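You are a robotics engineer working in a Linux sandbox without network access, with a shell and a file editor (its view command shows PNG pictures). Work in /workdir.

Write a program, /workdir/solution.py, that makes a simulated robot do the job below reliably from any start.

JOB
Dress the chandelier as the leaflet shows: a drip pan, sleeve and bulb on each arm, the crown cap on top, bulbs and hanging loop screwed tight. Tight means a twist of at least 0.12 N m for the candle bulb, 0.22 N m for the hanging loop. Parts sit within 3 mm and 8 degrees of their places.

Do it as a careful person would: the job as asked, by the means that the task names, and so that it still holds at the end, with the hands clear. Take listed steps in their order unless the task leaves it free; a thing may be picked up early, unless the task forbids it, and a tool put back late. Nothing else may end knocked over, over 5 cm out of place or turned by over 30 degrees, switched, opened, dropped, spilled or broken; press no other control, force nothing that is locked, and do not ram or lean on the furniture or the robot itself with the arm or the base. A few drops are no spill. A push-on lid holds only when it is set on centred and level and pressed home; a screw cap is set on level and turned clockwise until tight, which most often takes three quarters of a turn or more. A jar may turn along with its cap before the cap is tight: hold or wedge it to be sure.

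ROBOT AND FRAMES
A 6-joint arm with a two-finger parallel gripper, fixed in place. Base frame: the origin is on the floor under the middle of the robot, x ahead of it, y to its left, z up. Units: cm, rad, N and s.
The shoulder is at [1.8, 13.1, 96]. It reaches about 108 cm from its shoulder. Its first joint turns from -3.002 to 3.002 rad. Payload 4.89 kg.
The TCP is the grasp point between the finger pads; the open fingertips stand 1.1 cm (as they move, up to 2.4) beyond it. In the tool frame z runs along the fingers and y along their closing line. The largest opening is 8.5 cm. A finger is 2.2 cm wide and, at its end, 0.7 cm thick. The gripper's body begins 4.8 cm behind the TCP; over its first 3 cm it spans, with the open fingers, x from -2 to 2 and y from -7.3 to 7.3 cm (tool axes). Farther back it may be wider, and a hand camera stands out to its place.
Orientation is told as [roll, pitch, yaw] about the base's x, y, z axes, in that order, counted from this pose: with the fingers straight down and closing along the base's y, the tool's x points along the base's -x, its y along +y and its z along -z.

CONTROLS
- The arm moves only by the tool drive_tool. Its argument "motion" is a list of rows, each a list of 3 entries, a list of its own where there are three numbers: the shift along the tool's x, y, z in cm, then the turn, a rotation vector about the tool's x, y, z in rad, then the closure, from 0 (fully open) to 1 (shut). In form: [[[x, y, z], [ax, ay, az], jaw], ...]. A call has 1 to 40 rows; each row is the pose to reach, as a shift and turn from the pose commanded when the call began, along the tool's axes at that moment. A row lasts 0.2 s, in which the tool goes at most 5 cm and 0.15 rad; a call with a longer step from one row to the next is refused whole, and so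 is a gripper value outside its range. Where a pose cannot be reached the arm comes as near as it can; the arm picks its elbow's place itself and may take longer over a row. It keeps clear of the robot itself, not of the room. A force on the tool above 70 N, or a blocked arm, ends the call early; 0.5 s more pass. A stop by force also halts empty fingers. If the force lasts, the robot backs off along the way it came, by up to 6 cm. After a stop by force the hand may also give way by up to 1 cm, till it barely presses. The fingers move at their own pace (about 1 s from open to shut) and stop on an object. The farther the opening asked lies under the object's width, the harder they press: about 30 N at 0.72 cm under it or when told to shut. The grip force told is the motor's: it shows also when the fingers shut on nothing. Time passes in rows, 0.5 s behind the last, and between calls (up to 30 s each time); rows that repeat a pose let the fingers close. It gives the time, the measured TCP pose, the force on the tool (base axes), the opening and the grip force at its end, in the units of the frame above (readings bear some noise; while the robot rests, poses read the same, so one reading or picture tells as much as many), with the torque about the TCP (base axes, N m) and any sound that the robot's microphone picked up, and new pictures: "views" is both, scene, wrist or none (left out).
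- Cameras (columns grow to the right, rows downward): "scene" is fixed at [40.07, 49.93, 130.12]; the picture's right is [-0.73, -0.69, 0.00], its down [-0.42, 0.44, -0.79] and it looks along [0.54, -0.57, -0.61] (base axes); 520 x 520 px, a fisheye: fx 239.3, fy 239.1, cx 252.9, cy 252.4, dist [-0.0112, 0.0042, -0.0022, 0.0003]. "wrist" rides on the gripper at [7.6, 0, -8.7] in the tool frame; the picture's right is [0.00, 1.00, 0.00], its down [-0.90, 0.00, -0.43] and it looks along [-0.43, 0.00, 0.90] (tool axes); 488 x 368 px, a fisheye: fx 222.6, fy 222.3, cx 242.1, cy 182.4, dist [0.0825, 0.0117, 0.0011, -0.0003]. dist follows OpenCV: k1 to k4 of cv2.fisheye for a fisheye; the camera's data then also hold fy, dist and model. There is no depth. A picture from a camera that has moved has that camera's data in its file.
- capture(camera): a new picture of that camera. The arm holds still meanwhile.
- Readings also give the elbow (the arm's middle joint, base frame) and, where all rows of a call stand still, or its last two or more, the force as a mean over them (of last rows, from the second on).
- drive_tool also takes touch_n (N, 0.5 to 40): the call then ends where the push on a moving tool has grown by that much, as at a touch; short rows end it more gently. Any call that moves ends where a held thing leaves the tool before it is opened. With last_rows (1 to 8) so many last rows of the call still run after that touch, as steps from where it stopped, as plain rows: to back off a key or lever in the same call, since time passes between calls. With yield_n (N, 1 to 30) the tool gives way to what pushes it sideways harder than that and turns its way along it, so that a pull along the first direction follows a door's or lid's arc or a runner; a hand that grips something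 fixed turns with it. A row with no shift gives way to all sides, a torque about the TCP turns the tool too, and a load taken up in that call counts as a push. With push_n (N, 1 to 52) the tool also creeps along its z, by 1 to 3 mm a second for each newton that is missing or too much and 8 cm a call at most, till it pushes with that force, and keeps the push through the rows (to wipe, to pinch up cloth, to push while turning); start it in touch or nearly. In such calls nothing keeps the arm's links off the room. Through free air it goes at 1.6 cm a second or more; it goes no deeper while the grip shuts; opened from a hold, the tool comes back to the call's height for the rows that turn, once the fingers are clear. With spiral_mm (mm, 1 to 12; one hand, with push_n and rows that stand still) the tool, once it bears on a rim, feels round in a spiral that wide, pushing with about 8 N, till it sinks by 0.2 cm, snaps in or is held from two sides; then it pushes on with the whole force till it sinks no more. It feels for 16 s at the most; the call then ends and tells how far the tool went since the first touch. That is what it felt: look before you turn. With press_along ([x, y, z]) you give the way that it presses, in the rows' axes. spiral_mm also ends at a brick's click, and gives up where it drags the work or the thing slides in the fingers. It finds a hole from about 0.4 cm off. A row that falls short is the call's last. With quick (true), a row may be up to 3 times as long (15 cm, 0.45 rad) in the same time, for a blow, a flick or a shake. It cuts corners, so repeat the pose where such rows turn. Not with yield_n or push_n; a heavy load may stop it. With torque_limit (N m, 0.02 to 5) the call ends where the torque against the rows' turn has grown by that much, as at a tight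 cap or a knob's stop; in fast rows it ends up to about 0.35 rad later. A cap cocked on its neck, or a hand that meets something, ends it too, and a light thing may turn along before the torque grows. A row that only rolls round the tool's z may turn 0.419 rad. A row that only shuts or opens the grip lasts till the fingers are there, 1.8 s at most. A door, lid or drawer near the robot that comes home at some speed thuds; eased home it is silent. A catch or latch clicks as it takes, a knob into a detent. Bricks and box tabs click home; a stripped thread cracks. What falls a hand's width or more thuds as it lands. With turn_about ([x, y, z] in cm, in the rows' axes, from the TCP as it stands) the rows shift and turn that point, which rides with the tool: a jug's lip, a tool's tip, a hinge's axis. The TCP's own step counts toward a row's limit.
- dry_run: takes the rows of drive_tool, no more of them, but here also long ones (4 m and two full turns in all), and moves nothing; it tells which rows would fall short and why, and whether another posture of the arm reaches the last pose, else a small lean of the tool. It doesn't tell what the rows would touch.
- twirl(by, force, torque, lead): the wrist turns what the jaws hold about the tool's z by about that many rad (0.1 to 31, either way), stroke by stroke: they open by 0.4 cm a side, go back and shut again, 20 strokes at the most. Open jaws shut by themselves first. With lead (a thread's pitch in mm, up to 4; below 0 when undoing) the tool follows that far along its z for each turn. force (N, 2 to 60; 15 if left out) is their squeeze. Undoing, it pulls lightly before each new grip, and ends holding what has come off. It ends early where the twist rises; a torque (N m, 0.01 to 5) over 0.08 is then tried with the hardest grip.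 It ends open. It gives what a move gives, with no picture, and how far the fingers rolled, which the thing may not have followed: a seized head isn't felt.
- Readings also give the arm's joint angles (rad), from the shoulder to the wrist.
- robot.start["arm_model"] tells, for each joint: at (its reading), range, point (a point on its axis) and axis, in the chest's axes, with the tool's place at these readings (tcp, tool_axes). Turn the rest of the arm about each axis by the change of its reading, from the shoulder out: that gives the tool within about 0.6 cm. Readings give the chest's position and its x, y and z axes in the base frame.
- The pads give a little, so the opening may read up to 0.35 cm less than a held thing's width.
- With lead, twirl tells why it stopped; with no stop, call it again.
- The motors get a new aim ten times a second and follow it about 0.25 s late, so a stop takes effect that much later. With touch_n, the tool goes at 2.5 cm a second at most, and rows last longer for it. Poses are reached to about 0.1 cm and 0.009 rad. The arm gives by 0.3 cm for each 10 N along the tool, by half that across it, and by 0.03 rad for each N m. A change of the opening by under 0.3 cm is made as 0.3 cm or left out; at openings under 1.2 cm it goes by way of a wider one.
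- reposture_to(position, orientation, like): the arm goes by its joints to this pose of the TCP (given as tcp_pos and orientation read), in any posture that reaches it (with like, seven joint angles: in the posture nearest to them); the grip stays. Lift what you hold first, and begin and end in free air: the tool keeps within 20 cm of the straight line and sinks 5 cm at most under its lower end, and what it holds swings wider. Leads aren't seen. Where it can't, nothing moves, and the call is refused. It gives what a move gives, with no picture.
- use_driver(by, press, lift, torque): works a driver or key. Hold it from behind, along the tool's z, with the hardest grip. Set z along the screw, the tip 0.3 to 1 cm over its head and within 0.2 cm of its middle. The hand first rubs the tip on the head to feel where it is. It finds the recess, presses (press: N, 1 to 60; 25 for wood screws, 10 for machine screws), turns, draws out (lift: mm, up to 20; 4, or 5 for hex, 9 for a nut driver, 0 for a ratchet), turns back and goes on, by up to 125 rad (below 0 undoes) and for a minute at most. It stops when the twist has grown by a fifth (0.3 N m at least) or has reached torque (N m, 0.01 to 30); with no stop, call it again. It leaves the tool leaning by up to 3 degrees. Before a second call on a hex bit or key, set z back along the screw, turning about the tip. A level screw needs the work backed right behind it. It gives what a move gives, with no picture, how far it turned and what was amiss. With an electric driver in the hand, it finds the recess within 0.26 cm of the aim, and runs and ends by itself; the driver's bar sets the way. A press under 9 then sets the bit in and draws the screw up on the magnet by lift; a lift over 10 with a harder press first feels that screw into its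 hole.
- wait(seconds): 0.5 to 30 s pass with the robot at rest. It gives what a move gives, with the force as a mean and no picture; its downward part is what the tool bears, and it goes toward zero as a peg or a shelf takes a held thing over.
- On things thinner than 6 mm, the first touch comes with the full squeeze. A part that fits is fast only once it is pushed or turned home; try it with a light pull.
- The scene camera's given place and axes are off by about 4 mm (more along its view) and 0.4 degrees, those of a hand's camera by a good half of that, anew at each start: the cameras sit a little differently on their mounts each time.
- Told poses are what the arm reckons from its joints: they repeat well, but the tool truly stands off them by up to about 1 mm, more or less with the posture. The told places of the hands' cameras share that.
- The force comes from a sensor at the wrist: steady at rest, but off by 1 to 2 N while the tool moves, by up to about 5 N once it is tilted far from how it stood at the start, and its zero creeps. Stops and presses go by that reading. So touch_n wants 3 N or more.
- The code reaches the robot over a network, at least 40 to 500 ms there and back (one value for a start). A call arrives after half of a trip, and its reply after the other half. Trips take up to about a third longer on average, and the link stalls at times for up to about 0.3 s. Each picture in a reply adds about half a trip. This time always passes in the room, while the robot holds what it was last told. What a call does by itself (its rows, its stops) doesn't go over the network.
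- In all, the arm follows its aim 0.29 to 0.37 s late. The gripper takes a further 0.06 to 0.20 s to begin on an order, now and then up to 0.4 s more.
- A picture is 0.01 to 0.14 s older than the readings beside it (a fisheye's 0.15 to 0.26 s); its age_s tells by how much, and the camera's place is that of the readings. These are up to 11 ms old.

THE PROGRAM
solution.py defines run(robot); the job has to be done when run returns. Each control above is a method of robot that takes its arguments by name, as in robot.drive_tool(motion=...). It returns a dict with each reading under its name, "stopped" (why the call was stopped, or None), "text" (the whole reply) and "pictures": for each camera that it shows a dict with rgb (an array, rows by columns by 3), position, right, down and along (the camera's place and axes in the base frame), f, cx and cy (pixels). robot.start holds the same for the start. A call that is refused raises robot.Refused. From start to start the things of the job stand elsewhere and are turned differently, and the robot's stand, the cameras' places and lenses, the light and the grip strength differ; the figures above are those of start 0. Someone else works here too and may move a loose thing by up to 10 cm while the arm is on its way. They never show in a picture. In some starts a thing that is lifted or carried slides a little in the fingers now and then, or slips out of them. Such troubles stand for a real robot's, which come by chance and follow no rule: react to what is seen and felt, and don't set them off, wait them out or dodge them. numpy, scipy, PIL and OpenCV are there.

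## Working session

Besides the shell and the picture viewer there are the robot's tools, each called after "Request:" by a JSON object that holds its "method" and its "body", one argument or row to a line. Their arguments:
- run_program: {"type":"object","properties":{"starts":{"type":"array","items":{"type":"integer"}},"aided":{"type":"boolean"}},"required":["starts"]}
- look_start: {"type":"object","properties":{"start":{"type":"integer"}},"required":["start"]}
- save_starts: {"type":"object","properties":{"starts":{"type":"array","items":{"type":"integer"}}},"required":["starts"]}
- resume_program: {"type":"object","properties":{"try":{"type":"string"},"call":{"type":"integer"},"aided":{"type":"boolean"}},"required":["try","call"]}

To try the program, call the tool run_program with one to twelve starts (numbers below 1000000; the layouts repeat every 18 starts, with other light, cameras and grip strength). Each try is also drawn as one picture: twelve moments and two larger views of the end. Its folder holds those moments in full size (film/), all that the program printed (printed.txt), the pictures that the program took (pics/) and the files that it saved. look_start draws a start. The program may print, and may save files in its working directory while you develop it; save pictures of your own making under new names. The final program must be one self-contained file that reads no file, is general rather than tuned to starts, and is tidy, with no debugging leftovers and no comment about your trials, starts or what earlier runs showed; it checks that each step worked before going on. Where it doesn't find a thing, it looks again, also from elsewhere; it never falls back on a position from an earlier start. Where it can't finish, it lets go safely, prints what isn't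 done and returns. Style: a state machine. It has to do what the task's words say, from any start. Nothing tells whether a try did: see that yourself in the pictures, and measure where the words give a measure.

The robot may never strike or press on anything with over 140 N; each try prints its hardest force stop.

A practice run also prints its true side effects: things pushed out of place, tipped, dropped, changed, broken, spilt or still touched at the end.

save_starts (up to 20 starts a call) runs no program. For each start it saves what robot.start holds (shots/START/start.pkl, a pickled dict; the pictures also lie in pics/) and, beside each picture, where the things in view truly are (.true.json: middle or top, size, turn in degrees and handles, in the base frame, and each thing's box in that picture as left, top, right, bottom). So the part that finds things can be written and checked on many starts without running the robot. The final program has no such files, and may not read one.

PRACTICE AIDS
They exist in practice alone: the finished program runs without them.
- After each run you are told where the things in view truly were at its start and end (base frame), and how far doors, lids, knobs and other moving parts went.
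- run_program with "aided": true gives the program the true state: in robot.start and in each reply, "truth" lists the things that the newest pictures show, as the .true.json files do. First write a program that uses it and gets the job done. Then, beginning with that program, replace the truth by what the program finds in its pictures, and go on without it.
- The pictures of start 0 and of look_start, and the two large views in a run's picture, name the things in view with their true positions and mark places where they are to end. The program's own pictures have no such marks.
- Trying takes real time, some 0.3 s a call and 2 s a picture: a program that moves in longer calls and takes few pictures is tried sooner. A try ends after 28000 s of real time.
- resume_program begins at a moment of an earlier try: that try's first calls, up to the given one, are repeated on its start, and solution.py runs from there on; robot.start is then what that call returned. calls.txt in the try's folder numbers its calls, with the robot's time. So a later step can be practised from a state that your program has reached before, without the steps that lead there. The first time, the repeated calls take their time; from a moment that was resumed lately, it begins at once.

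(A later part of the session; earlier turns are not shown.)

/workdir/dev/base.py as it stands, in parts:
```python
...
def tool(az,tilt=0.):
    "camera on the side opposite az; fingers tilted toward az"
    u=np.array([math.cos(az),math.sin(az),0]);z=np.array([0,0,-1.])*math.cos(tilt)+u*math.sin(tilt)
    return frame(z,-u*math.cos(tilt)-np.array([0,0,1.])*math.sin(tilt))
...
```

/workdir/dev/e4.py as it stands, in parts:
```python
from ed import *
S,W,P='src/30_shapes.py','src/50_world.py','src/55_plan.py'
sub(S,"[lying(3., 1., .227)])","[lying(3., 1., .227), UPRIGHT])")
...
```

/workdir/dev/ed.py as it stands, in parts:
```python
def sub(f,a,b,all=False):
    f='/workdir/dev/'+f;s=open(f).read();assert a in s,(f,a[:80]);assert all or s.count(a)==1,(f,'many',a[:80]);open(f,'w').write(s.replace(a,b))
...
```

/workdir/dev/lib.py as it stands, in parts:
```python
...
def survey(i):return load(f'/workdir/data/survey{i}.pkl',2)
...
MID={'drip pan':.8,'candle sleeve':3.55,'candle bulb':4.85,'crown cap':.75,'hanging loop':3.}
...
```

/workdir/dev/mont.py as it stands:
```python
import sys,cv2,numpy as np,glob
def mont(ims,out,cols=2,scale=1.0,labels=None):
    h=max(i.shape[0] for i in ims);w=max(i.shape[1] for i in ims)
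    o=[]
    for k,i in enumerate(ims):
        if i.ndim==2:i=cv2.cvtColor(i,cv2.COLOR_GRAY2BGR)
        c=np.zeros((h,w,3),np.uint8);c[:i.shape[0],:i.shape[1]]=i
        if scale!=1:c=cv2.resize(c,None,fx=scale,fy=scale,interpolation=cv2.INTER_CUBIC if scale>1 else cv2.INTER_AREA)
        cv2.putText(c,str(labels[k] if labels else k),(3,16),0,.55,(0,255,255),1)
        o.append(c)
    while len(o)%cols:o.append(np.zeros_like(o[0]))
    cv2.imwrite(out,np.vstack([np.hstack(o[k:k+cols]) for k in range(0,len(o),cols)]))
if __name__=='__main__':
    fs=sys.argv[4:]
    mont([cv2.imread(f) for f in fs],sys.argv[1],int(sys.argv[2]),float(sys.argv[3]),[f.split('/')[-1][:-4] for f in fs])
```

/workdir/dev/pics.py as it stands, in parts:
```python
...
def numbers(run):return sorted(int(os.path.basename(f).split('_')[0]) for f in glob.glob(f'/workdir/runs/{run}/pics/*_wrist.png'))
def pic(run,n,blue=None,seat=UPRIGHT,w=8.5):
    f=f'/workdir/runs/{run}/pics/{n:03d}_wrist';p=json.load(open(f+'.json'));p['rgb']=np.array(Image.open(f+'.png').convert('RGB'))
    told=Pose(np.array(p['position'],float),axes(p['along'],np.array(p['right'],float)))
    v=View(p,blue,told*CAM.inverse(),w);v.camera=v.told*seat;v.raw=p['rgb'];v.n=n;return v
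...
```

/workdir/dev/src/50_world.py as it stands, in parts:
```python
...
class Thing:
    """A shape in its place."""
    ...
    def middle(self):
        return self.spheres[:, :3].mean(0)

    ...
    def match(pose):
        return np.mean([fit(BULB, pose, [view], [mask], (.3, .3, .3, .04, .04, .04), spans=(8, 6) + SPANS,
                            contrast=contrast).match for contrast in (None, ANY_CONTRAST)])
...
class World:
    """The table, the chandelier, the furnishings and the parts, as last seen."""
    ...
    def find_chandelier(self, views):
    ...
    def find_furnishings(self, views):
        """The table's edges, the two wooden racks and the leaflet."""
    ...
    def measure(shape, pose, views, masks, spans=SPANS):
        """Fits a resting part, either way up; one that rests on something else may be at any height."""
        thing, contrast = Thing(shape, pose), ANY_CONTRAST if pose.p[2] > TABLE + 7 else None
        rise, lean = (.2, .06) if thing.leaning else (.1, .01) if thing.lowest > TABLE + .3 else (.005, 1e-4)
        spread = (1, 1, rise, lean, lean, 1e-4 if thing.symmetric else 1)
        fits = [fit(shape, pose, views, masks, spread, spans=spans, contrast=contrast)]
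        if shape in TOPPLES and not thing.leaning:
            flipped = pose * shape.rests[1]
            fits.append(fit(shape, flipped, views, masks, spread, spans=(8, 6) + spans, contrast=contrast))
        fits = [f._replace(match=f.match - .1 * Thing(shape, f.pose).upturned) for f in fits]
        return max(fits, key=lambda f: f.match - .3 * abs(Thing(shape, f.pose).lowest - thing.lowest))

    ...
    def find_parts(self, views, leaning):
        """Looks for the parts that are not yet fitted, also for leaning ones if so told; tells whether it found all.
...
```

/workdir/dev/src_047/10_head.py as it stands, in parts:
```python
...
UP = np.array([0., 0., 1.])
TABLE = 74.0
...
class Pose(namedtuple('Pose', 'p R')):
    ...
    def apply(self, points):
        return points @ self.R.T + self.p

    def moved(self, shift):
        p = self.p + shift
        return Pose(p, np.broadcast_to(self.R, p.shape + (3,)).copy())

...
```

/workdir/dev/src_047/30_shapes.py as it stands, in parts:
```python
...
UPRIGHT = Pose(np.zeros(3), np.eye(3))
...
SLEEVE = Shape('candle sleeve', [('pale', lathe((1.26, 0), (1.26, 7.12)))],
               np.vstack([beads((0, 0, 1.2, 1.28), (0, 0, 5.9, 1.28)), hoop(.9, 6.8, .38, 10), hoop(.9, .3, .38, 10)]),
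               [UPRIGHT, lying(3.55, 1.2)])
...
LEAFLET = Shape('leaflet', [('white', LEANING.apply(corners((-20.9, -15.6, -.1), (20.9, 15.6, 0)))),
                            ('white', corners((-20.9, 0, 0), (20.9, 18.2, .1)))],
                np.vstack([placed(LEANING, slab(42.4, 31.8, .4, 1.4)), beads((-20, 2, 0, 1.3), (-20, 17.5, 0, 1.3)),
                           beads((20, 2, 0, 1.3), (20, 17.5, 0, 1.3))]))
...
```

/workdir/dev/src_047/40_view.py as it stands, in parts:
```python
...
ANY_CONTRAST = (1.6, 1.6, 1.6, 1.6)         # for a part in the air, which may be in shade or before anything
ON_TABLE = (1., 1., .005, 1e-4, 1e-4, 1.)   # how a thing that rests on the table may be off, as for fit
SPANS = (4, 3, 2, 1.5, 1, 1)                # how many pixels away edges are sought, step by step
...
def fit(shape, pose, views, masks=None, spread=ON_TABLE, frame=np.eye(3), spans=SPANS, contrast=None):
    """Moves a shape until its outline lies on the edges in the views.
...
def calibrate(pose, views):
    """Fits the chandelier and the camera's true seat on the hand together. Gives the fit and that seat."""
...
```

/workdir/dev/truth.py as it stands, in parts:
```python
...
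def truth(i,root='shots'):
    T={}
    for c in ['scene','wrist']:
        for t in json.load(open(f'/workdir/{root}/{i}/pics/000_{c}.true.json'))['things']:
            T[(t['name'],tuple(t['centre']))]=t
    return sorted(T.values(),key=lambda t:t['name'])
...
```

View /workdir/runs/049_start14/film.png

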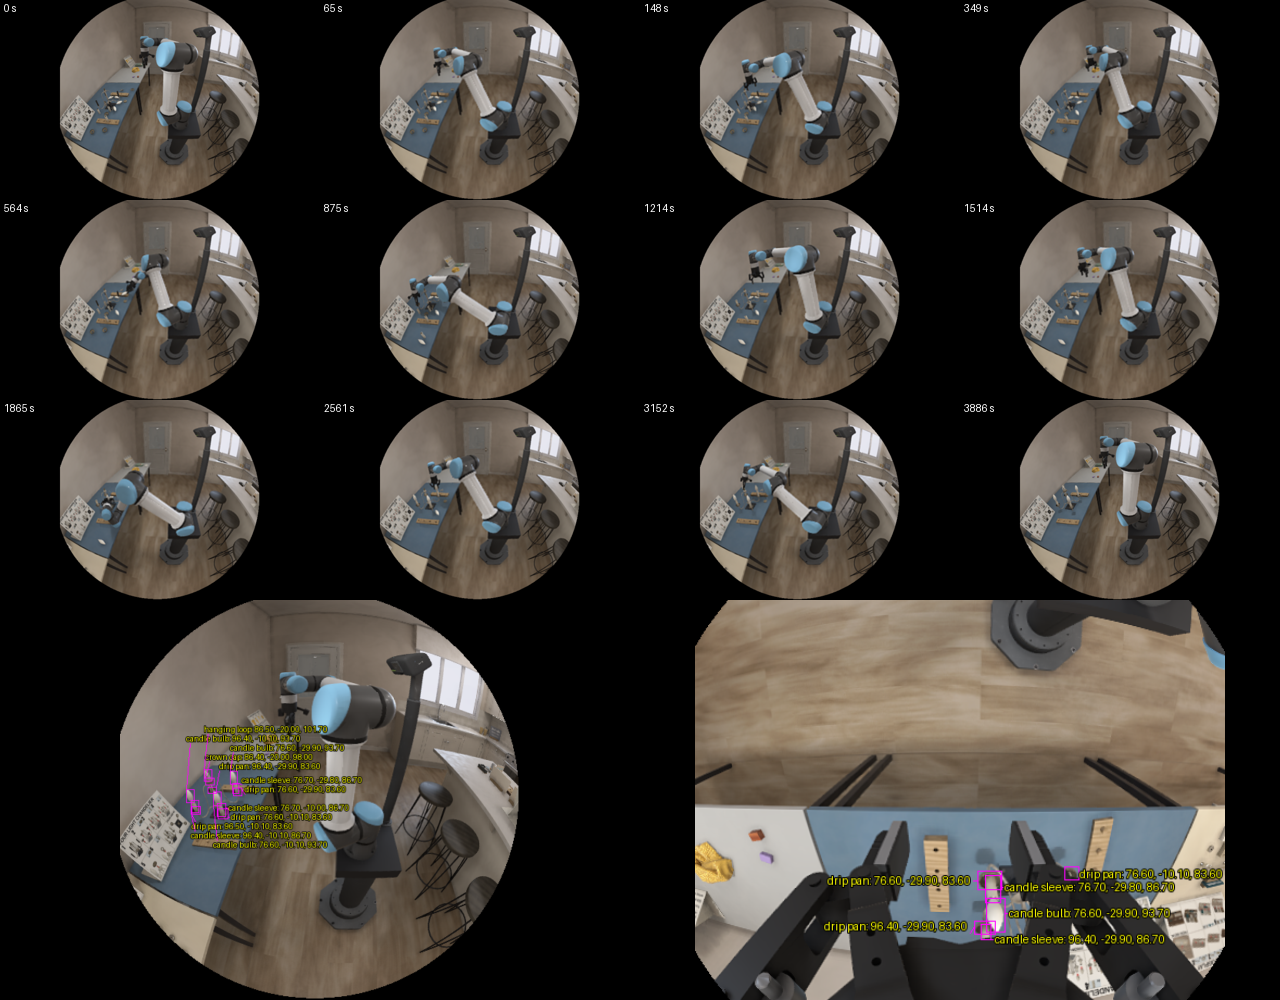

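```bash
cd /workdir; sed -n 1040,1075p runs/049_start14/log.txt | cut -c1-220; echo; grep -h "push_n spiral" runs/0{3[0-9],4[0-9]}_*/log.txt 2>/dev/null | sed 's/.*row [0-9]*: //' | cut -c1-42 | sort | uniq -c
```

```text
   near pic209 hanging loop match 0.88 seen 1.00 at [76.68 18.89 74.96] moved [-0.14 -0.04 -0.  ] [-0.   0.   1.2] T[76.9, 18.9, 75.0] 99.0 103 d=[0.22 0.01 0.04]
   #967 n21 touch_ [74.87 18.57 76.84] e [ 0.04 -0.08 -0.04] [ 0 -1 -9] F [-0.1 -1.3 -1.9] T [ 0.16  0.03 -0.06] w 4.52 0.0 
== grip call 967 clock 3358.4 hanging loop fitted 13 
   near pic210 hanging loop match 0.83 seen 0.77 at [76.76 18.91 74.96] moved [ 0.07  0.04 -0.  ] [-0.  -0.  -0.4] T[76.9, 18.9, 75.0] 99.0 103 d=[ 0.14 -0.01  0.04]
   #969 n3 touch_ [74.87 18.65 76.84] e [-0.04 -0.03 -0.04] [ 0 -1  6] F [-0.6 -1.8 -2. ] T [ 0.2  -0.01 -0.08] w 4.52 0.1 
   #970 n3 [74.87 18.65 76.84] e [-0.04 -0.03 -0.04] [ 0 -1  6] F [-0.5 -1.3 -1.7] T [ 0.13  0.01 -0.06] w 2.56 19.4 
   #971 n14 touch_ [74.82 18.72 82.98] e [-0.09  0.04  0.  ] [0 1 6] F [-0.5 -1.5 -3. ] T [ 0.17  0.05 -0.07] w 2.56 18.6 
== carry call 971 clock 3366.3 hanging loop fitted 13 
   #972 n39 [94.61 -4.98 99.84] e [-0.02 -0.01  0.07] [4 1 3] F [1.  1.6 0.1] T [-0.06  0.17 -0.06] w 2.56 18.7 
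   #973 n26 [ 88.54 -19.6  117.27] e [-0.01 -0.04  0.02] [ 4  1 -2] F [2.4 3.6 3.8] T [-0.04  0.62 -0.41] w 2.56 19.1 
   #974 n11 [ 88.56 -19.55 103.23] e [ 0.01  0.01 -0.02] [ 4  1 -2] F [2.5 3.6 4.7] T [-0.09  0.72 -0.38] w 2.56 18.5 
== align call 974 clock 3384.7 hanging loop fitted 13 
   hand pic211 hanging loop match 0.72 seen 0.20 at [ 89.9  -19.3  105.58] moved [-0.06  0.03  0.08] [0. 0. 0.] T[89.9, -19.4, 105.6] 93.0 1 d=[ 0.   -0.1   0.02]
   #976 n4 [ 85.15 -20.21 101.57] e [-0.01 -0.02 -0.  ] [-4  1  0] F [2.4 3.6 4.2] T [-0.05  0.67 -0.39] w 2.56 19.2 
== insert call 976 clock 3387.4 hanging loop fitted 13 
   #977 n4 touch_ [ 85.17 -20.2  100.98] e [ 0.01 -0.01  0.01] [-4  0 -1] F [2.4 3.8 4. ] T [-0.06  0.64 -0.39] w 2.56 19.1 
   #978 n12 touch_ [ 85.17 -20.19 100.23] e [ 0.01 -0.    0.48] [ 4 -9  1] F [2.4 3.9 5. ] T [-0.09  0.5  -0.39] w 2.56 18.8 row 11: the force on the tool changed by as much a
   #979 n3 push_n spiral [ 85.54 -20.05 100.2 ] e [ 0.38  0.14 -0.03] [  5  -4 -65] F [5.4 4.5 3.1] T [-0.1   0.57 -0.49] w 2.36 17.1 row 3: the force on the tool passed its limit at 7
   #980 n3 [ 85.43 -20.04 100.26] e [-0.11  0.01  0.06] [-1 -6 -2] F [2.8 3.8 5.2] T [-0.03  0.69 -0.46] w 4.24 0.0 
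   #981 n12 touch_ [ 80.53 -20.58 101.09] e [-0.11 -0.01  0.05] [-1 -6 -2] F [3.1 4.  4.9] T [-0.01  0.67 -0.44] w 4.24 0.0 
== check call 981 clock 3414.1 hanging loop fitted 14 
   post pic212 hanging loop match 0.62 seen 1.00 at [ 86.51 -19.89 102.42] moved [ 0.    0.03 -0.18] [  0.4   0.2 148.8] T[86.5, -20.0, 102.6] 73.0 0 d=[-0.01 -0.11  0.18]
== embrace call 982 clock 3414.1 hanging loop fitted 14 
   #983 n13 [ 80.54 -20.56 115.14] e [0.01 0.02 0.05] [0 0 0] F [3.  4.4 4.5] T [-0.02  0.6  -0.52] w 4.24 0.0 
   #984 n39 [ 93.51 -26.68 111.35] e [ 0.1   0.04 -0.04] [-2  3 -1] F [1.8 3.  2.2] T [-0.16  0.35 -0.28] w 4.24 0.1 
   #985 n39 [ 91.97 -23.23 109.12] e [ 0.02  0.03 -0.04] [ 0  4 -1] F [ 0.9 -0.1 -1.3] T [0.09 0.04 0.05] w 4.24 0.1 
   #986 n19 [ 86.47 -19.94 109.84] e [-0.02 -0.02 -0.03] [3 1 4] F [ 1.4 -0.4 -1.8] T [0.1  0.17 0.04] w 4.24 0.1 
   #987 n3 [ 86.47 -19.94 109.85] e [-0.02 -0.02 -0.02] [3 1 2] F [ 0.8 -0.5 -1.9] T [0.11 0.08 0.04] w 5.53 0.0 
   #988 n16 touch_ [ 86.55 -19.92 104.89] e [0.06 0.   0.02] [3 1 2] F [-0.3 -0.7 -1.4] T [ 0.13 -0.07  0.05] w 5.53 0.1 
   #989 n21 [ 86.57 -19.9  104.84] e [ 0.08  0.02 -0.03] [ 2  3 -1] F [ 0.5 -0.5 -1.5] T [0.11 0.05 0.03] w 5.53 0.0 
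   #991 n21 [ 86.58 -19.88 104.85] e [ 0.09  0.04 -0.02] [-4  3 -2] F [-0.2 -0.6 -1.4] T [ 0.12 -0.09  0.03] w 5.53 0.1 
   post pic214 hanging loop match 0.78 seen 2.00 at [ 86.43 -19.92 102.42] moved [-0.07  0.05 -0.18] [  0.2  -1.1 153.5] T[86.5, -20.0, 102.6] 73.0 0 d=[ 0.07 -0.08  0.18]
== stroke call 992 clock 3458.1 hanging loop fitted 14 turns 0.00 arc 137 tilt 0
   #993 n17 [ 86.41 -19.89 104.88] e [-0.02 -0.02  0.01] [ 1 -3  1] F [-0.1 -0.4 -1.1] T [ 0.07 -0.07  0.02] w 5.53 0.1 
   #994 n1 [ 86.41 -19.89 104.87] e [-0.02 -0.02  0.  ] [ 1 -3  1] F [-0.1 -0.4 -1.4] T [ 0.06 -0.06  0.02] w 5.53 0.0 
   #995 n3 [ 86.52 -19.91 104.87] e [ 0.09 -0.04  0.  ] [ 1 -5  1] F [ 5.  -1.3 -1.3] T [0.04 0.02 0.04] w 0.76 39.6 

      1    #1074 n3 push_n spiral [ 85.1  -20.12 1
      1    #130 n3 push_n spiral [68.11 47.01 91.4
      1    #177 n3 push_n spiral [ 76.5  -30.24  8
      1    #181 n3 push_n spiral [ 51.57 -24.88  9
      1    #182 n3 push_n spiral [ 64.8  -29.47  8
      1    #194 n3 push_n spiral [ 61.69 -32.8   8
      1    #2 n3 push_n spiral [ 54.91 -49.57 100.
      1    #203 n3 push_n spiral [ 50.79 -43.56  9
      1    #210 n3 push_n spiral [40.12 47.05 90.5
      1    #211 n3 push_n spiral [ 76.58 -30.17  8
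      1    #222 n3 push_n spiral [ 64.76 -57.52  9
      1    #224 n3 push_n spiral [ 50.31 -52.01  8
      1    #234 n3 push_n spiral [ 61.73 -32.72  8
      1    #248 n3 push_n spiral [ 76.53 -30.28  8
      1    #255 n3 push_n spiral [ 76.6  -10.    9
      1    #283 n3 push_n spiral [ 69.83 -56.45  9
      1    #312 n3 push_n spiral [ 69.87 -56.39  9
      1    #398 n3 push_n spiral [ 76.77 -30.26  8
      1    #567 n3 push_n spiral [ 96.19 -30.    8
      1    #596 n3 push_n spiral [ 55.56  45.84 10
      1    #625 n3 push_n spiral [ 51.68 -35.72 10
      1    #637 n3 push_n spiral [ 60.75 -24.44 10
      1    #654 n3 push_n spiral [ 49.51 -43.11 10
      1    #663 n3 push_n spiral [ 84.94 -20.3  10
      1    #692 n3 push_n spiral [ 58.68 -46.07 10
     44 it sank and bears again, or is held from t
      1 the force on the tool passed its limit at 
```

```bash
cd /workdir; grep -l "passed its limit" runs/*/log.txt
```

```text
runs/021_start7/log.txt
runs/030_start89/log.txt
runs/043_start68/log.txt
runs/049_start14/log.txt
```

```bash
cd /workdir/dev; ./build.sh; python3 lint.py; cat lib.py rec.py par.sh build.sh; cat pics.py
```

```text
1862 lines
undefined set()
long []
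import glob,pickle,sys,time
sys.path.insert(0,'/workdir/dev')
for f in sorted(glob.glob('/workdir/dev/src/*.py')):exec(compile(open(f).read(),f,'exec'))
from truth import truth
from mont import mont
np.set_printoptions(precision=3,suppress=True,linewidth=220)
def load(path,skip=0):
    S=pickle.load(open(path,'rb'))[skip:];V=[];blue=None
    for s in S:
        v=View(s,blue,Pose(s['tcp'],s['R']) if 'scene' not in str(s['tag']) else None,s.get('w',8.5));v.raw=s['rgb'];v.tag=s['tag'];V.append(v)
        if v.tool is not None:blue=v.blue
    return V
def survey(i):return load(f'/workdir/data/survey{i}.pkl',2)
def draw(v,items=(),spheres=None,k=2,mask=None):
    im=cv2.resize(v.raw[:,:,::-1],None,fx=k,fy=k,interpolation=cv2.INTER_CUBIC)
    if mask is not None:im[cv2.resize(mask,None,fx=k,fy=k,interpolation=cv2.INTER_NEAREST)==0,2]=110
    for shape,pose,col in items:
        p=v.outline(shape,pose)[0]
        for u in np.rint((v.pixels(p)+.5)*k-.5).astype(int):
            if 0<=u[0]<im.shape[1] and 0<=u[1]<im.shape[0]:im[u[1],u[0]]=col
    if spheres is not None:
        for s in spheres:
            u=(v.pixels(s[:3])+.5)*k-.5;cv2.circle(im,(int(u[0]*16),int(u[1]*16)),int(16*k*s[3]*v.focal[0]/np.linalg.norm(s[:3]-v.camera.p)),(0,255,0),1,cv2.LINE_AA,4)
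    return im

KIND={'pan':PAN,'sleeve':SLEEVE,'cap':CAP,'bulb':BULB,'loop':LOOP}
def rect(v,o,u,w,ur,wr,res=.03,grid=1):
    a,b=np.meshgrid(np.arange(*ur,res),np.arange(wr[1],wr[0],-res))
    im=cv2.remap(v.raw[:,:,::-1].copy(),v.pixels(o+a[...,None]*u+b[...,None]*w).astype(np.float32),None,cv2.INTER_CUBIC)
    f=lambda x,y:(int(round((x-ur[0])/res)),int(round((wr[1]-y)/res)))
    for x in np.arange(math.ceil(ur[0]),ur[1],grid):
        for y in np.arange(math.ceil(wr[0]),wr[1],grid):cv2.circle(im,f(x,y),1,(0,0,255) if x%5==0 or y%5==0 else (0,255,255),-1)
    return im,f
MID={'drip pan':.8,'candle sleeve':3.55,'candle bulb':4.85,'crown cap':.75,'hanging loop':3.}

def world_of(i):
    V=survey(i);W=World();assert W.find_chandelier(V)
    f,seat=calibrate(W.chandelier.pose,V);W.chandelier.pose=f.pose;W.find_furnishings(V)
    return V,W,not W.find_parts(V,False)
from lib import *
SH={s.name:s for s in (PAN,SLEEVE,BULB,CAP,LOOP,CHANDELIER,BLOCK,BOARD,LEAFLET,SOCKET,STUD,SLEEVED,CAPPED)}
_c={}
def rec(run):
    if run not in _c:_c[run]=pickle.load(open(f'/workdir/runs/{run}/rec.pkl','rb'))
    return _c[run]
def view(run,n):
    r=rec(run)[n-1];p=dict(r['pic']);p['rgb']=cv2.imdecode(p['rgb'],1)
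    v=View(p,r['blue'],Pose(*r['tool']),r['w']);v.camera=v.told*Pose(*r['seat']);v.raw=p['rgb'];v.r=r;return v
def world_at(r):
    W=World();T=[Thing(SH[n],Pose(*p)) for n,p in r['things']]
    W.chandelier=T[0];W.furnishings=[t for t in T if t.shape in (BLOCK,BOARD,LEAFLET)]
    parts=[t for t in T if t.shape in ORDER];W.fitted=[t for t in parts if t.pose.p[2]>82];W.loose=[t for t in parts if t.pose.p[2]<=82]
    if 'table' in r and r['table']:W.table,W.half=Pose(*r['table'][0]),r['table'][1]
    return W
def shown(run,n,k=1.4,things=False):
    v=view(run,n);it=[(SH[s],Pose(*b),(0,0,255)) for s,a,b in v.r['fits']][:2]
    if things:it+=[(SH[s],Pose(*p),(0,255,0)) for s,p in v.r['things']]
    return draw(v,it,k=k)
if __name__=='__main__':
    L=eval(sys.argv[1]);k=float(sys.argv[2]) if len(sys.argv)>2 else 1.
    mont([shown(r,n,k) for r,n in L],'m.png',2 if k>1.1 else 3,1,[f'{r[4:]} {n}' for r,n in L])
#!/bin/bash
export OMP_NUM_THREADS=1 OPENBLAS_NUM_THREADS=1
timeout 560 python3 $1 "${2:-range(0,18,2)}" > o1.txt 2>&1 & timeout 560 python3 $1 "${3:-range(1,18,2)}" > o2.txt 2>&1; wait; cat o1.txt o2.txt
#!/bin/bash
cd /workdir/dev
python3 - "$@" <<'P'
import glob,sys
s='\n\n\n'.join(open(f).read().strip('\n') for f in sorted(glob.glob('src/*.py')))+'\n'
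if len(sys.argv)>1:s+=open('patch.py').read()+f'PATIENCE = {sys.argv[1]}\n'
open('../solution.py','w').write(s);compile(s,'s','exec');print(s.count('\n'),'lines')
P
from lib import *
import json,os
from PIL import Image
CAM=Pose(np.array([7.6,0,-8.7]),axes(unit(np.array([-.43,0,.9])),np.array([0,1.,0])))
def numbers(run):return sorted(int(os.path.basename(f).split('_')[0]) for f in glob.glob(f'/workdir/runs/{run}/pics/*_wrist.png'))
def pic(run,n,blue=None,seat=UPRIGHT,w=8.5):
    f=f'/workdir/runs/{run}/pics/{n:03d}_wrist';p=json.load(open(f+'.json'));p['rgb']=np.array(Image.open(f+'.png').convert('RGB'))
    told=Pose(np.array(p['position'],float),axes(p['along'],np.array(p['right'],float)))
    v=View(p,blue,told*CAM.inverse(),w);v.camera=v.told*seat;v.raw=p['rgb'];v.n=n;return v
def setup(run):
    N=numbers(run)[1:];V=[];blue=None
    for n in N:
        v=pic(run,n,blue)
        if v.tool.p[2]<103:break
        V.append(v);blue=v.blue
    W=World();assert W.find_chandelier(V)
    f,seat=calibrate(W.chandelier.pose,V);W.chandelier.pose=f.pose;W.find_furnishings(V)
    for shape in ORDER[:-1]:W.fitted.append(Thing(shape,UPRIGHT.moved(W.posts(shape)[0]+UP*MOUNTS[shape].home)))
    return W,seat,blue
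```

```bash
cd /workdir/dev; cat truth.py; python3 - <<'E'
from lib import *
for i in range(18):
    T=truth(i)
    print(i,[(t['name'],np.round(t['centre'],1).tolist()) for t in T if t['name'] in MID and t['centre'][2]>TABLE+{'drip pan':1.2,'candle sleeve':4,'candle bulb':2.2,'crown cap':1.2,'hanging loop':1.5}[t['name']]])
E
ls ../runs | tr '\n' ' ' | tail -c 2600
```

```text
import json
def truth(i,root='shots'):
    T={}
    for c in ['scene','wrist']:
        for t in json.load(open(f'/workdir/{root}/{i}/pics/000_{c}.true.json'))['things']:
            T[(t['name'],tuple(t['centre']))]=t
    return sorted(T.values(),key=lambda t:t['name'])
if __name__=='__main__':
  for i in range(18):
    T=truth(i)
    print(i,len(T),' '.join(f"{t['name'].split()[1][:2]}({t['centre'][0]:.0f},{t['centre'][1]:.0f},{t['centre'][2]:.1f}|{t['tilt']})" for t in T))
  print(set((t['name'],tuple(t['size'])) for i in range(18) for t in truth(i)))
0 []
1 []
2 []
3 [('candle sleeve', [81.6, 43.5, 78.7])]
4 []
5 []
6 []
7 []
8 []
9 []
10 []
11 []
12 [('candle sleeve', [81.8, -54.6, 78.7])]
13 []
14 [('candle sleeve', [78.1, 3.0, 78.7]), ('candle sleeve', [92.4, -19.0, 78.3])]
15 [('candle sleeve', [61.0, -30.1, 78.7])]
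16 []
17 []
_start11 012_start0 012_start10 012_start14 012_start2 012_start3 012_start6 013_start0 013_start10 013_start14 013_start2 013_start3 013_start6 014_start0 014_start1 014_start2 014_start3 014_start4 014_start5 014_start6 014_start7 014_start8 015_start10 015_start11 015_start12 015_start13 015_start14 015_start15 015_start16 015_start17 015_start9 016_start11 017_start11 018_start11 019_start11 020_start11 021_start1 021_start11 021_start13 021_start2 021_start7 021_start9 022_start13 023_start7 024_start0 024_start10 024_start12 024_start14 024_start15 024_start16 024_start17 024_start3 024_start4 024_start5 024_start6 024_start8 025_start18 025_start20 025_start24 025_start25 025_start27 025_start30 025_start31 025_start32 025_start33 026_start42 026_start47 026_start48 026_start50 026_start51 026_start52 027_start54 027_start55 027_start56 027_start57 027_start58 027_start59 027_start66 027_start69 028_start54 028_start55 028_start56 028_start57 028_start58 028_start59 029_start27 029_start54 029_start56 029_start58 030_start72 030_start77 030_start78 030_start79 030_start84 030_start86 030_start87 030_start89 031_start73 031_start74 031_start75 031_start76 031_start80 031_start81 031_start82 031_start83 031_start85 031_start88 032_start90 032_start91 032_start92 032_start93 032_start94 032_start95 032_start96 032_start97 032_start98 032_start99 033_start100 033_start101 033_start102 033_start103 033_start104 033_start105 033_start106 033_start107 034_start103 035_start108 035_start109 035_start110 035_start111 035_start112 035_start113 035_start114 035_start115 035_start121 036_start112 037_start116 037_start117 037_start118 037_start119 037_start120 037_start122 037_start123 037_start124 037_start125 037_start130 038_start122 038_start14 038_start32 038_start50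 039_start123 040_start123 041_start122 041_start14 041_start32 041_start50 041_start68 041_start86 042_start126 042_start127 042_start128 042_start129 042_start131 042_start132 042_start133 042_start139 042_start140 042_start141 043_start12 043_start122 043_start14 043_start140 043_start15 043_start32 043_start50 043_start68 043_start7 043_start86 044_start50 045_start68 046_start104 046_start122 046_start14 046_start140 046_start32 046_start50 046_start68 046_start86 047_start134 047_start135 047_start136 047_start137 047_start138 047_start142 047_start143 047_start144 047_start145 047_start146 048_start147 048_start148 048_start149 048_start150 048_start151 048_start157 048_start158 048_start159 048_start176 048_start194 049_start12 049_start14 049_start17 049_start2 049_start5 049_start9 
```

```bash
cd /workdir/dev; cat > x2.py <<'E'
from pics import *
import re
SL={3:(81.6,43.5),12:(81.8,-54.6),14:(78.1,3.0),15:(61.0,-30.1)}
runs=sorted(r for r in os.listdir('../runs') if re.match(r'0(3|4)\d_start',r) and int(r.split('start')[1])%18 in SL and r[:3] not in('034','036','039','040','044','045'))
for k in eval(sys.argv[1]):
    if k>=len(runs):break
    run=runs[k];L=int(run.split('start')[1])%18
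    V=[];blue=None
    for n in numbers(run)[1:21]:
        v=pic(run,n,blue)
        if v.tool.p[2]<103:break
        V.append(v);blue=v.blue
    if len(V)<8:continue
    W=World();assert W.find_chandelier(V)
    f,seat=calibrate(W.chandelier.pose,V);W.chandelier.pose=f.pose;W.find_furnishings(V)
    masks=W.masks(V,[W.chandelier]+[t for t in W.furnishings if t.shape is LEAFLET])
    p=UPRIGHT.moved(np.array([*SL[L],75.15]))
    out=[fit(SLEEVE,p,V,masks,(1,1,.1,.01,.01,1e-4),contrast=c) for c in (None,ANY_CONTRAST,(.8,.8,1.6,1.6),(.3,.35,1.6,2.5))]
    print(run,L,len(V),[round(float(f.match),2) for f in out],round(out[0].seen,1),[round(float(np.linalg.norm(f.pose.p-p.p)),2) for f in out],flush=True)
E
./par.sh x2.py "range(0,80,2)" "range(1,80,2)" | sort
```

```text
035_start111 3 16 [0.75, 0.9, 0.88, 0.85] 8.1 [0.15, 0.14, 0.15, 0.16]
037_start120 12 15 [0.59, 0.79, 0.74, 0.74] 7.6 [0.18, 0.19, 0.18, 0.16]
037_start122 14 8 [0.55, 0.79, 0.73, 0.66] 6.0 [0.06, 0.07, 0.06, 0.06]
037_start123 15 14 [0.65, 0.82, 0.77, 0.72] 10.7 [0.11, 0.1, 0.1, 0.11]
038_start122 14 8 [0.6, 0.86, 0.78, 0.7] 6.0 [0.13, 0.12, 0.12, 0.13]
038_start14 14 19 [0.52, 0.82, 0.72, 0.62] 13.6 [0.15, 0.17, 0.14, 0.14]
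038_start32 14 8 [0.59, 0.84, 0.8, 0.7] 6.0 [0.11, 0.1, 0.1, 0.11]
038_start50 14 19 [0.56, 0.83, 0.76, 0.64] 13.7 [0.13, 0.16, 0.13, 0.13]
041_start122 14 8 [0.59, 0.86, 0.79, 0.68] 6.0 [0.12, 0.13, 0.12, 0.12]
041_start14 14 19 [0.53, 0.82, 0.72, 0.63] 13.5 [0.13, 0.17, 0.13, 0.12]
041_start32 14 8 [0.59, 0.84, 0.78, 0.7] 6.0 [0.11, 0.11, 0.11, 0.1]
041_start50 14 19 [0.56, 0.82, 0.74, 0.63] 13.7 [0.13, 0.17, 0.14, 0.13]
041_start68 14 8 [0.6, 0.85, 0.8, 0.69] 6.0 [0.23, 0.24, 0.23, 0.24]
041_start86 14 10 [0.6, 0.82, 0.78, 0.7] 7.5 [0.16, 0.18, 0.16, 0.16]
042_start129 3 16 [0.74, 0.89, 0.87, 0.84] 7.9 [0.13, 0.13, 0.13, 0.12]
042_start140 14 8 [0.61, 0.85, 0.8, 0.7] 6.0 [0.07, 0.09, 0.07, 0.08]
042_start141 15 14 [0.6, 0.82, 0.74, 0.67] 10.7 [0.14, 0.2, 0.17, 0.14]
043_start12 12 15 [0.61, 0.82, 0.77, 0.75] 7.7 [0.2, 0.23, 0.2, 0.18]
043_start122 14 8 [0.59, 0.85, 0.78, 0.7] 6.0 [0.11, 0.1, 0.1, 0.11]
043_start14 14 19 [0.53, 0.82, 0.73, 0.63] 13.6 [0.14, 0.17, 0.13, 0.12]
043_start140 14 8 [0.59, 0.85, 0.78, 0.69] 6.0 [0.09, 0.11, 0.09, 0.09]
043_start15 15 15 [0.66, 0.84, 0.78, 0.72] 11.6 [0.14, 0.17, 0.16, 0.13]
043_start32 14 8 [0.6, 0.86, 0.8, 0.7] 6.0 [0.11, 0.11, 0.12, 0.11]
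043_start50 14 19 [0.56, 0.83, 0.75, 0.64] 13.7 [0.13, 0.15, 0.13, 0.13]
043_start68 14 8 [0.59, 0.83, 0.79, 0.68] 6.0 [0.2, 0.22, 0.2, 0.21]
043_start86 14 10 [0.59, 0.82, 0.77, 0.7] 7.7 [0.16, 0.18, 0.16, 0.16]
046_start104 14 8 [0.59, 0.88, 0.78, 0.66] 6.0 [0.13, 0.15, 0.13, 0.13]
046_start122 14 8 [0.57, 0.81, 0.76, 0.68] 6.0 [0.09, 0.09, 0.08, 0.09]
046_start14 14 19 [0.53, 0.82, 0.72, 0.64] 13.5 [0.15, 0.17, 0.15, 0.14]
046_start140 14 8 [0.6, 0.83, 0.79, 0.68] 6.0 [0.08, 0.1, 0.08, 0.08]
046_start32 14 8 [0.6, 0.83, 0.79, 0.7] 6.0 [0.11, 0.1, 0.11, 0.11]
046_start50 14 19 [0.56, 0.83, 0.75, 0.64] 13.8 [0.13, 0.15, 0.13, 0.12]
046_start68 14 8 [0.58, 0.82, 0.77, 0.68] 6.0 [0.2, 0.21, 0.2, 0.2]
046_start86 14 10 [0.59, 0.82, 0.78, 0.71] 7.7 [0.16, 0.18, 0.16, 0.16]
047_start138 12 15 [0.57, 0.77, 0.72, 0.72] 7.6 [0.22, 0.26, 0.22, 0.19]
048_start147 3 16 [0.68, 0.84, 0.8, 0.78] 8.0 [0.09, 0.13, 0.11, 0.09]
048_start158 14 8 [0.58, 0.79, 0.76, 0.68] 6.0 [0.16, 0.19, 0.16, 0.16]
048_start159 15 15 [0.68, 0.85, 0.79, 0.73] 11.4 [0.19, 0.2, 0.19, 0.19]
048_start176 14 8 [0.57, 0.88, 0.78, 0.67] 6.0 [0.09, 0.12, 0.09, 0.08]
048_start194 14 8 [0.57, 0.82, 0.75, 0.67] 6.0 [0.08, 0.09, 0.08, 0.08]
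049_start12 12 15 [0.62, 0.81, 0.77, 0.74] 7.7 [0.21, 0.24, 0.21, 0.19]
049_start14 14 19 [0.54, 0.83, 0.73, 0.63] 13.6 [0.14, 0.17, 0.14, 0.13]
```

```bash
cd /workdir/dev; cat > /tmp/e.py <<'E'
from ed import *
sub('src/40_view.py',"""ON_TABLE = (1.,""","""ON_WOOD = (.8, .8, 1.6, 1.6)                # for a part on one of the racks
ON_TABLE = (1.,""")
sub('src/50_world.py',"""        thing, contrast = Thing(shape, pose), ANY_CONTRAST if pose.p[2] > TABLE + 7 else None
""","""        thing = Thing(shape, pose)
        contrast = ANY_CONTRAST if pose.p[2] > TABLE + 7 else ON_WOOD if thing.lowest > TABLE + .9 else None
""")
E
PYTHONPATH=. python3 /tmp/e.py
cat > x3.py <<'E'
from lib import *
for i in eval(sys.argv[1]):
    V=survey(i);W=World();assert W.find_chandelier(V)
    f,seat=calibrate(W.chandelier.pose,V);W.chandelier.pose=f.pose;W.find_furnishings(V)
    log=[];m=World.measure
    def meas(shape,pose,*a,**k):
        r=m(shape,pose,*a,**k);log.append((shape,r));return r
    W.measure=meas
    ok=W.find_parts(V,False)
    T=[t for t in truth(i) if t['name'] in MID]
    def false(s,r):return min([np.linalg.norm(t.middle-Thing(s,r.pose).middle) for t in W.loose])>1.5
    F=sorted([(round(float(r.match),2),s.name,Thing(s,r.pose).middle.round(0).tolist(),round(r.seen,1)) for s,r in log if false(s,r) and r.seen>.8 and Thing(s,r.pose).lowest>TABLE+.9],reverse=True)[:2]
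    G=sorted([(round(float(r.match),2),s.name) for s,r in log if false(s,r) and r.seen>.8 and Thing(s,r.pose).lowest<=TABLE+.9],reverse=True)[:1]
    tm=sorted(max(r.match for s,r in log if s is t.shape and np.linalg.norm(t.middle-Thing(s,r.pose).middle)<.5) for t in W.loose)
    err=max(min(np.linalg.norm(t.pose.apply(UP*MID[t.shape.name])-u['centre']) for t in W.loose if t.shape.name==u['name']) for u in T) if T else 0
    print(i,ok,len(W.loose),'err %.2f'%err,'weakest true',np.round(tm[:2],2),'false wood',F,'false other',G,flush=True)
E
./par.sh x3.py | sort -n
```

```text
0 True 14 err 0.19 weakest true [0.74 0.81] false wood [] false other [(0.57, 'candle sleeve')]
1 True 14 err 0.13 weakest true [0.66 0.82] false wood [] false other [(0.59, 'candle sleeve')]
2 True 14 err 0.20 weakest true [0.8  0.82] false wood [] false other [(0.63, 'candle sleeve')]
3 True 14 err 0.28 weakest true [0.73 0.79] false wood [] false other [(0.66, 'candle sleeve')]
4 True 14 err 0.20 weakest true [0.73 0.81] false wood [] false other [(0.53, 'candle sleeve')]
5 True 14 err 0.11 weakest true [0.74 0.79] false wood [] false other [(0.56, 'candle sleeve')]
6 True 14 err 0.21 weakest true [0.78 0.79] false wood [(0.29, 'hanging loop', [77.0, -37.0, 76.0], np.float64(6.4))] false other [(0.46, 'hanging loop')]
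7 True 14 err 0.18 weakest true [0.64 0.78] false wood [] false other [(0.58, 'candle sleeve')]
8 True 14 err 0.29 weakest true [0.79 0.81] false wood [] false other [(0.5, 'candle sleeve')]
9 True 14 err 0.16 weakest true [0.81 0.83] false wood [] false other [(0.63, 'candle sleeve')]
10 False 13 err 6.98 weakest true [0.72 0.75] false wood [(0.47, 'candle sleeve', [61.0, -9.0, 79.0], np.float64(3.1)), (0.35, 'candle sleeve', [61.0, -9.0, 79.0], np.float64(1.4))] false other [(0.55, 'candle sleeve')]
11 True 14 err 0.14 weakest true [0.75 0.81] false wood [] false other [(0.48, 'candle sleeve')]
12 True 14 err 0.25 weakest true [0.75 0.76] false wood [(0.42, 'crown cap', [83.0, -56.0, 76.0], np.float64(4.2))] false other [(0.68, 'hanging loop')]
13 True 14 err 0.21 weakest true [0.79 0.81] false wood [] false other [(0.52, 'candle sleeve')]
14 True 14 err 0.30 weakest true [0.71 0.78] false wood [(0.42, 'crown cap', [79.0, 3.0, 76.0], np.float64(5.9))] false other [(0.48, 'candle sleeve')]
15 True 14 err 0.18 weakest true [0.77 0.79] false wood [] false other [(0.57, 'candle sleeve')]
16 True 14 err 0.17 weakest true [0.77 0.78] false wood [] false other [(0.56, 'candle sleeve')]
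17 True 14 err 0.15 weakest true [0.73 0.76] false wood [] false other [(0.56, 'candle sleeve')]
```

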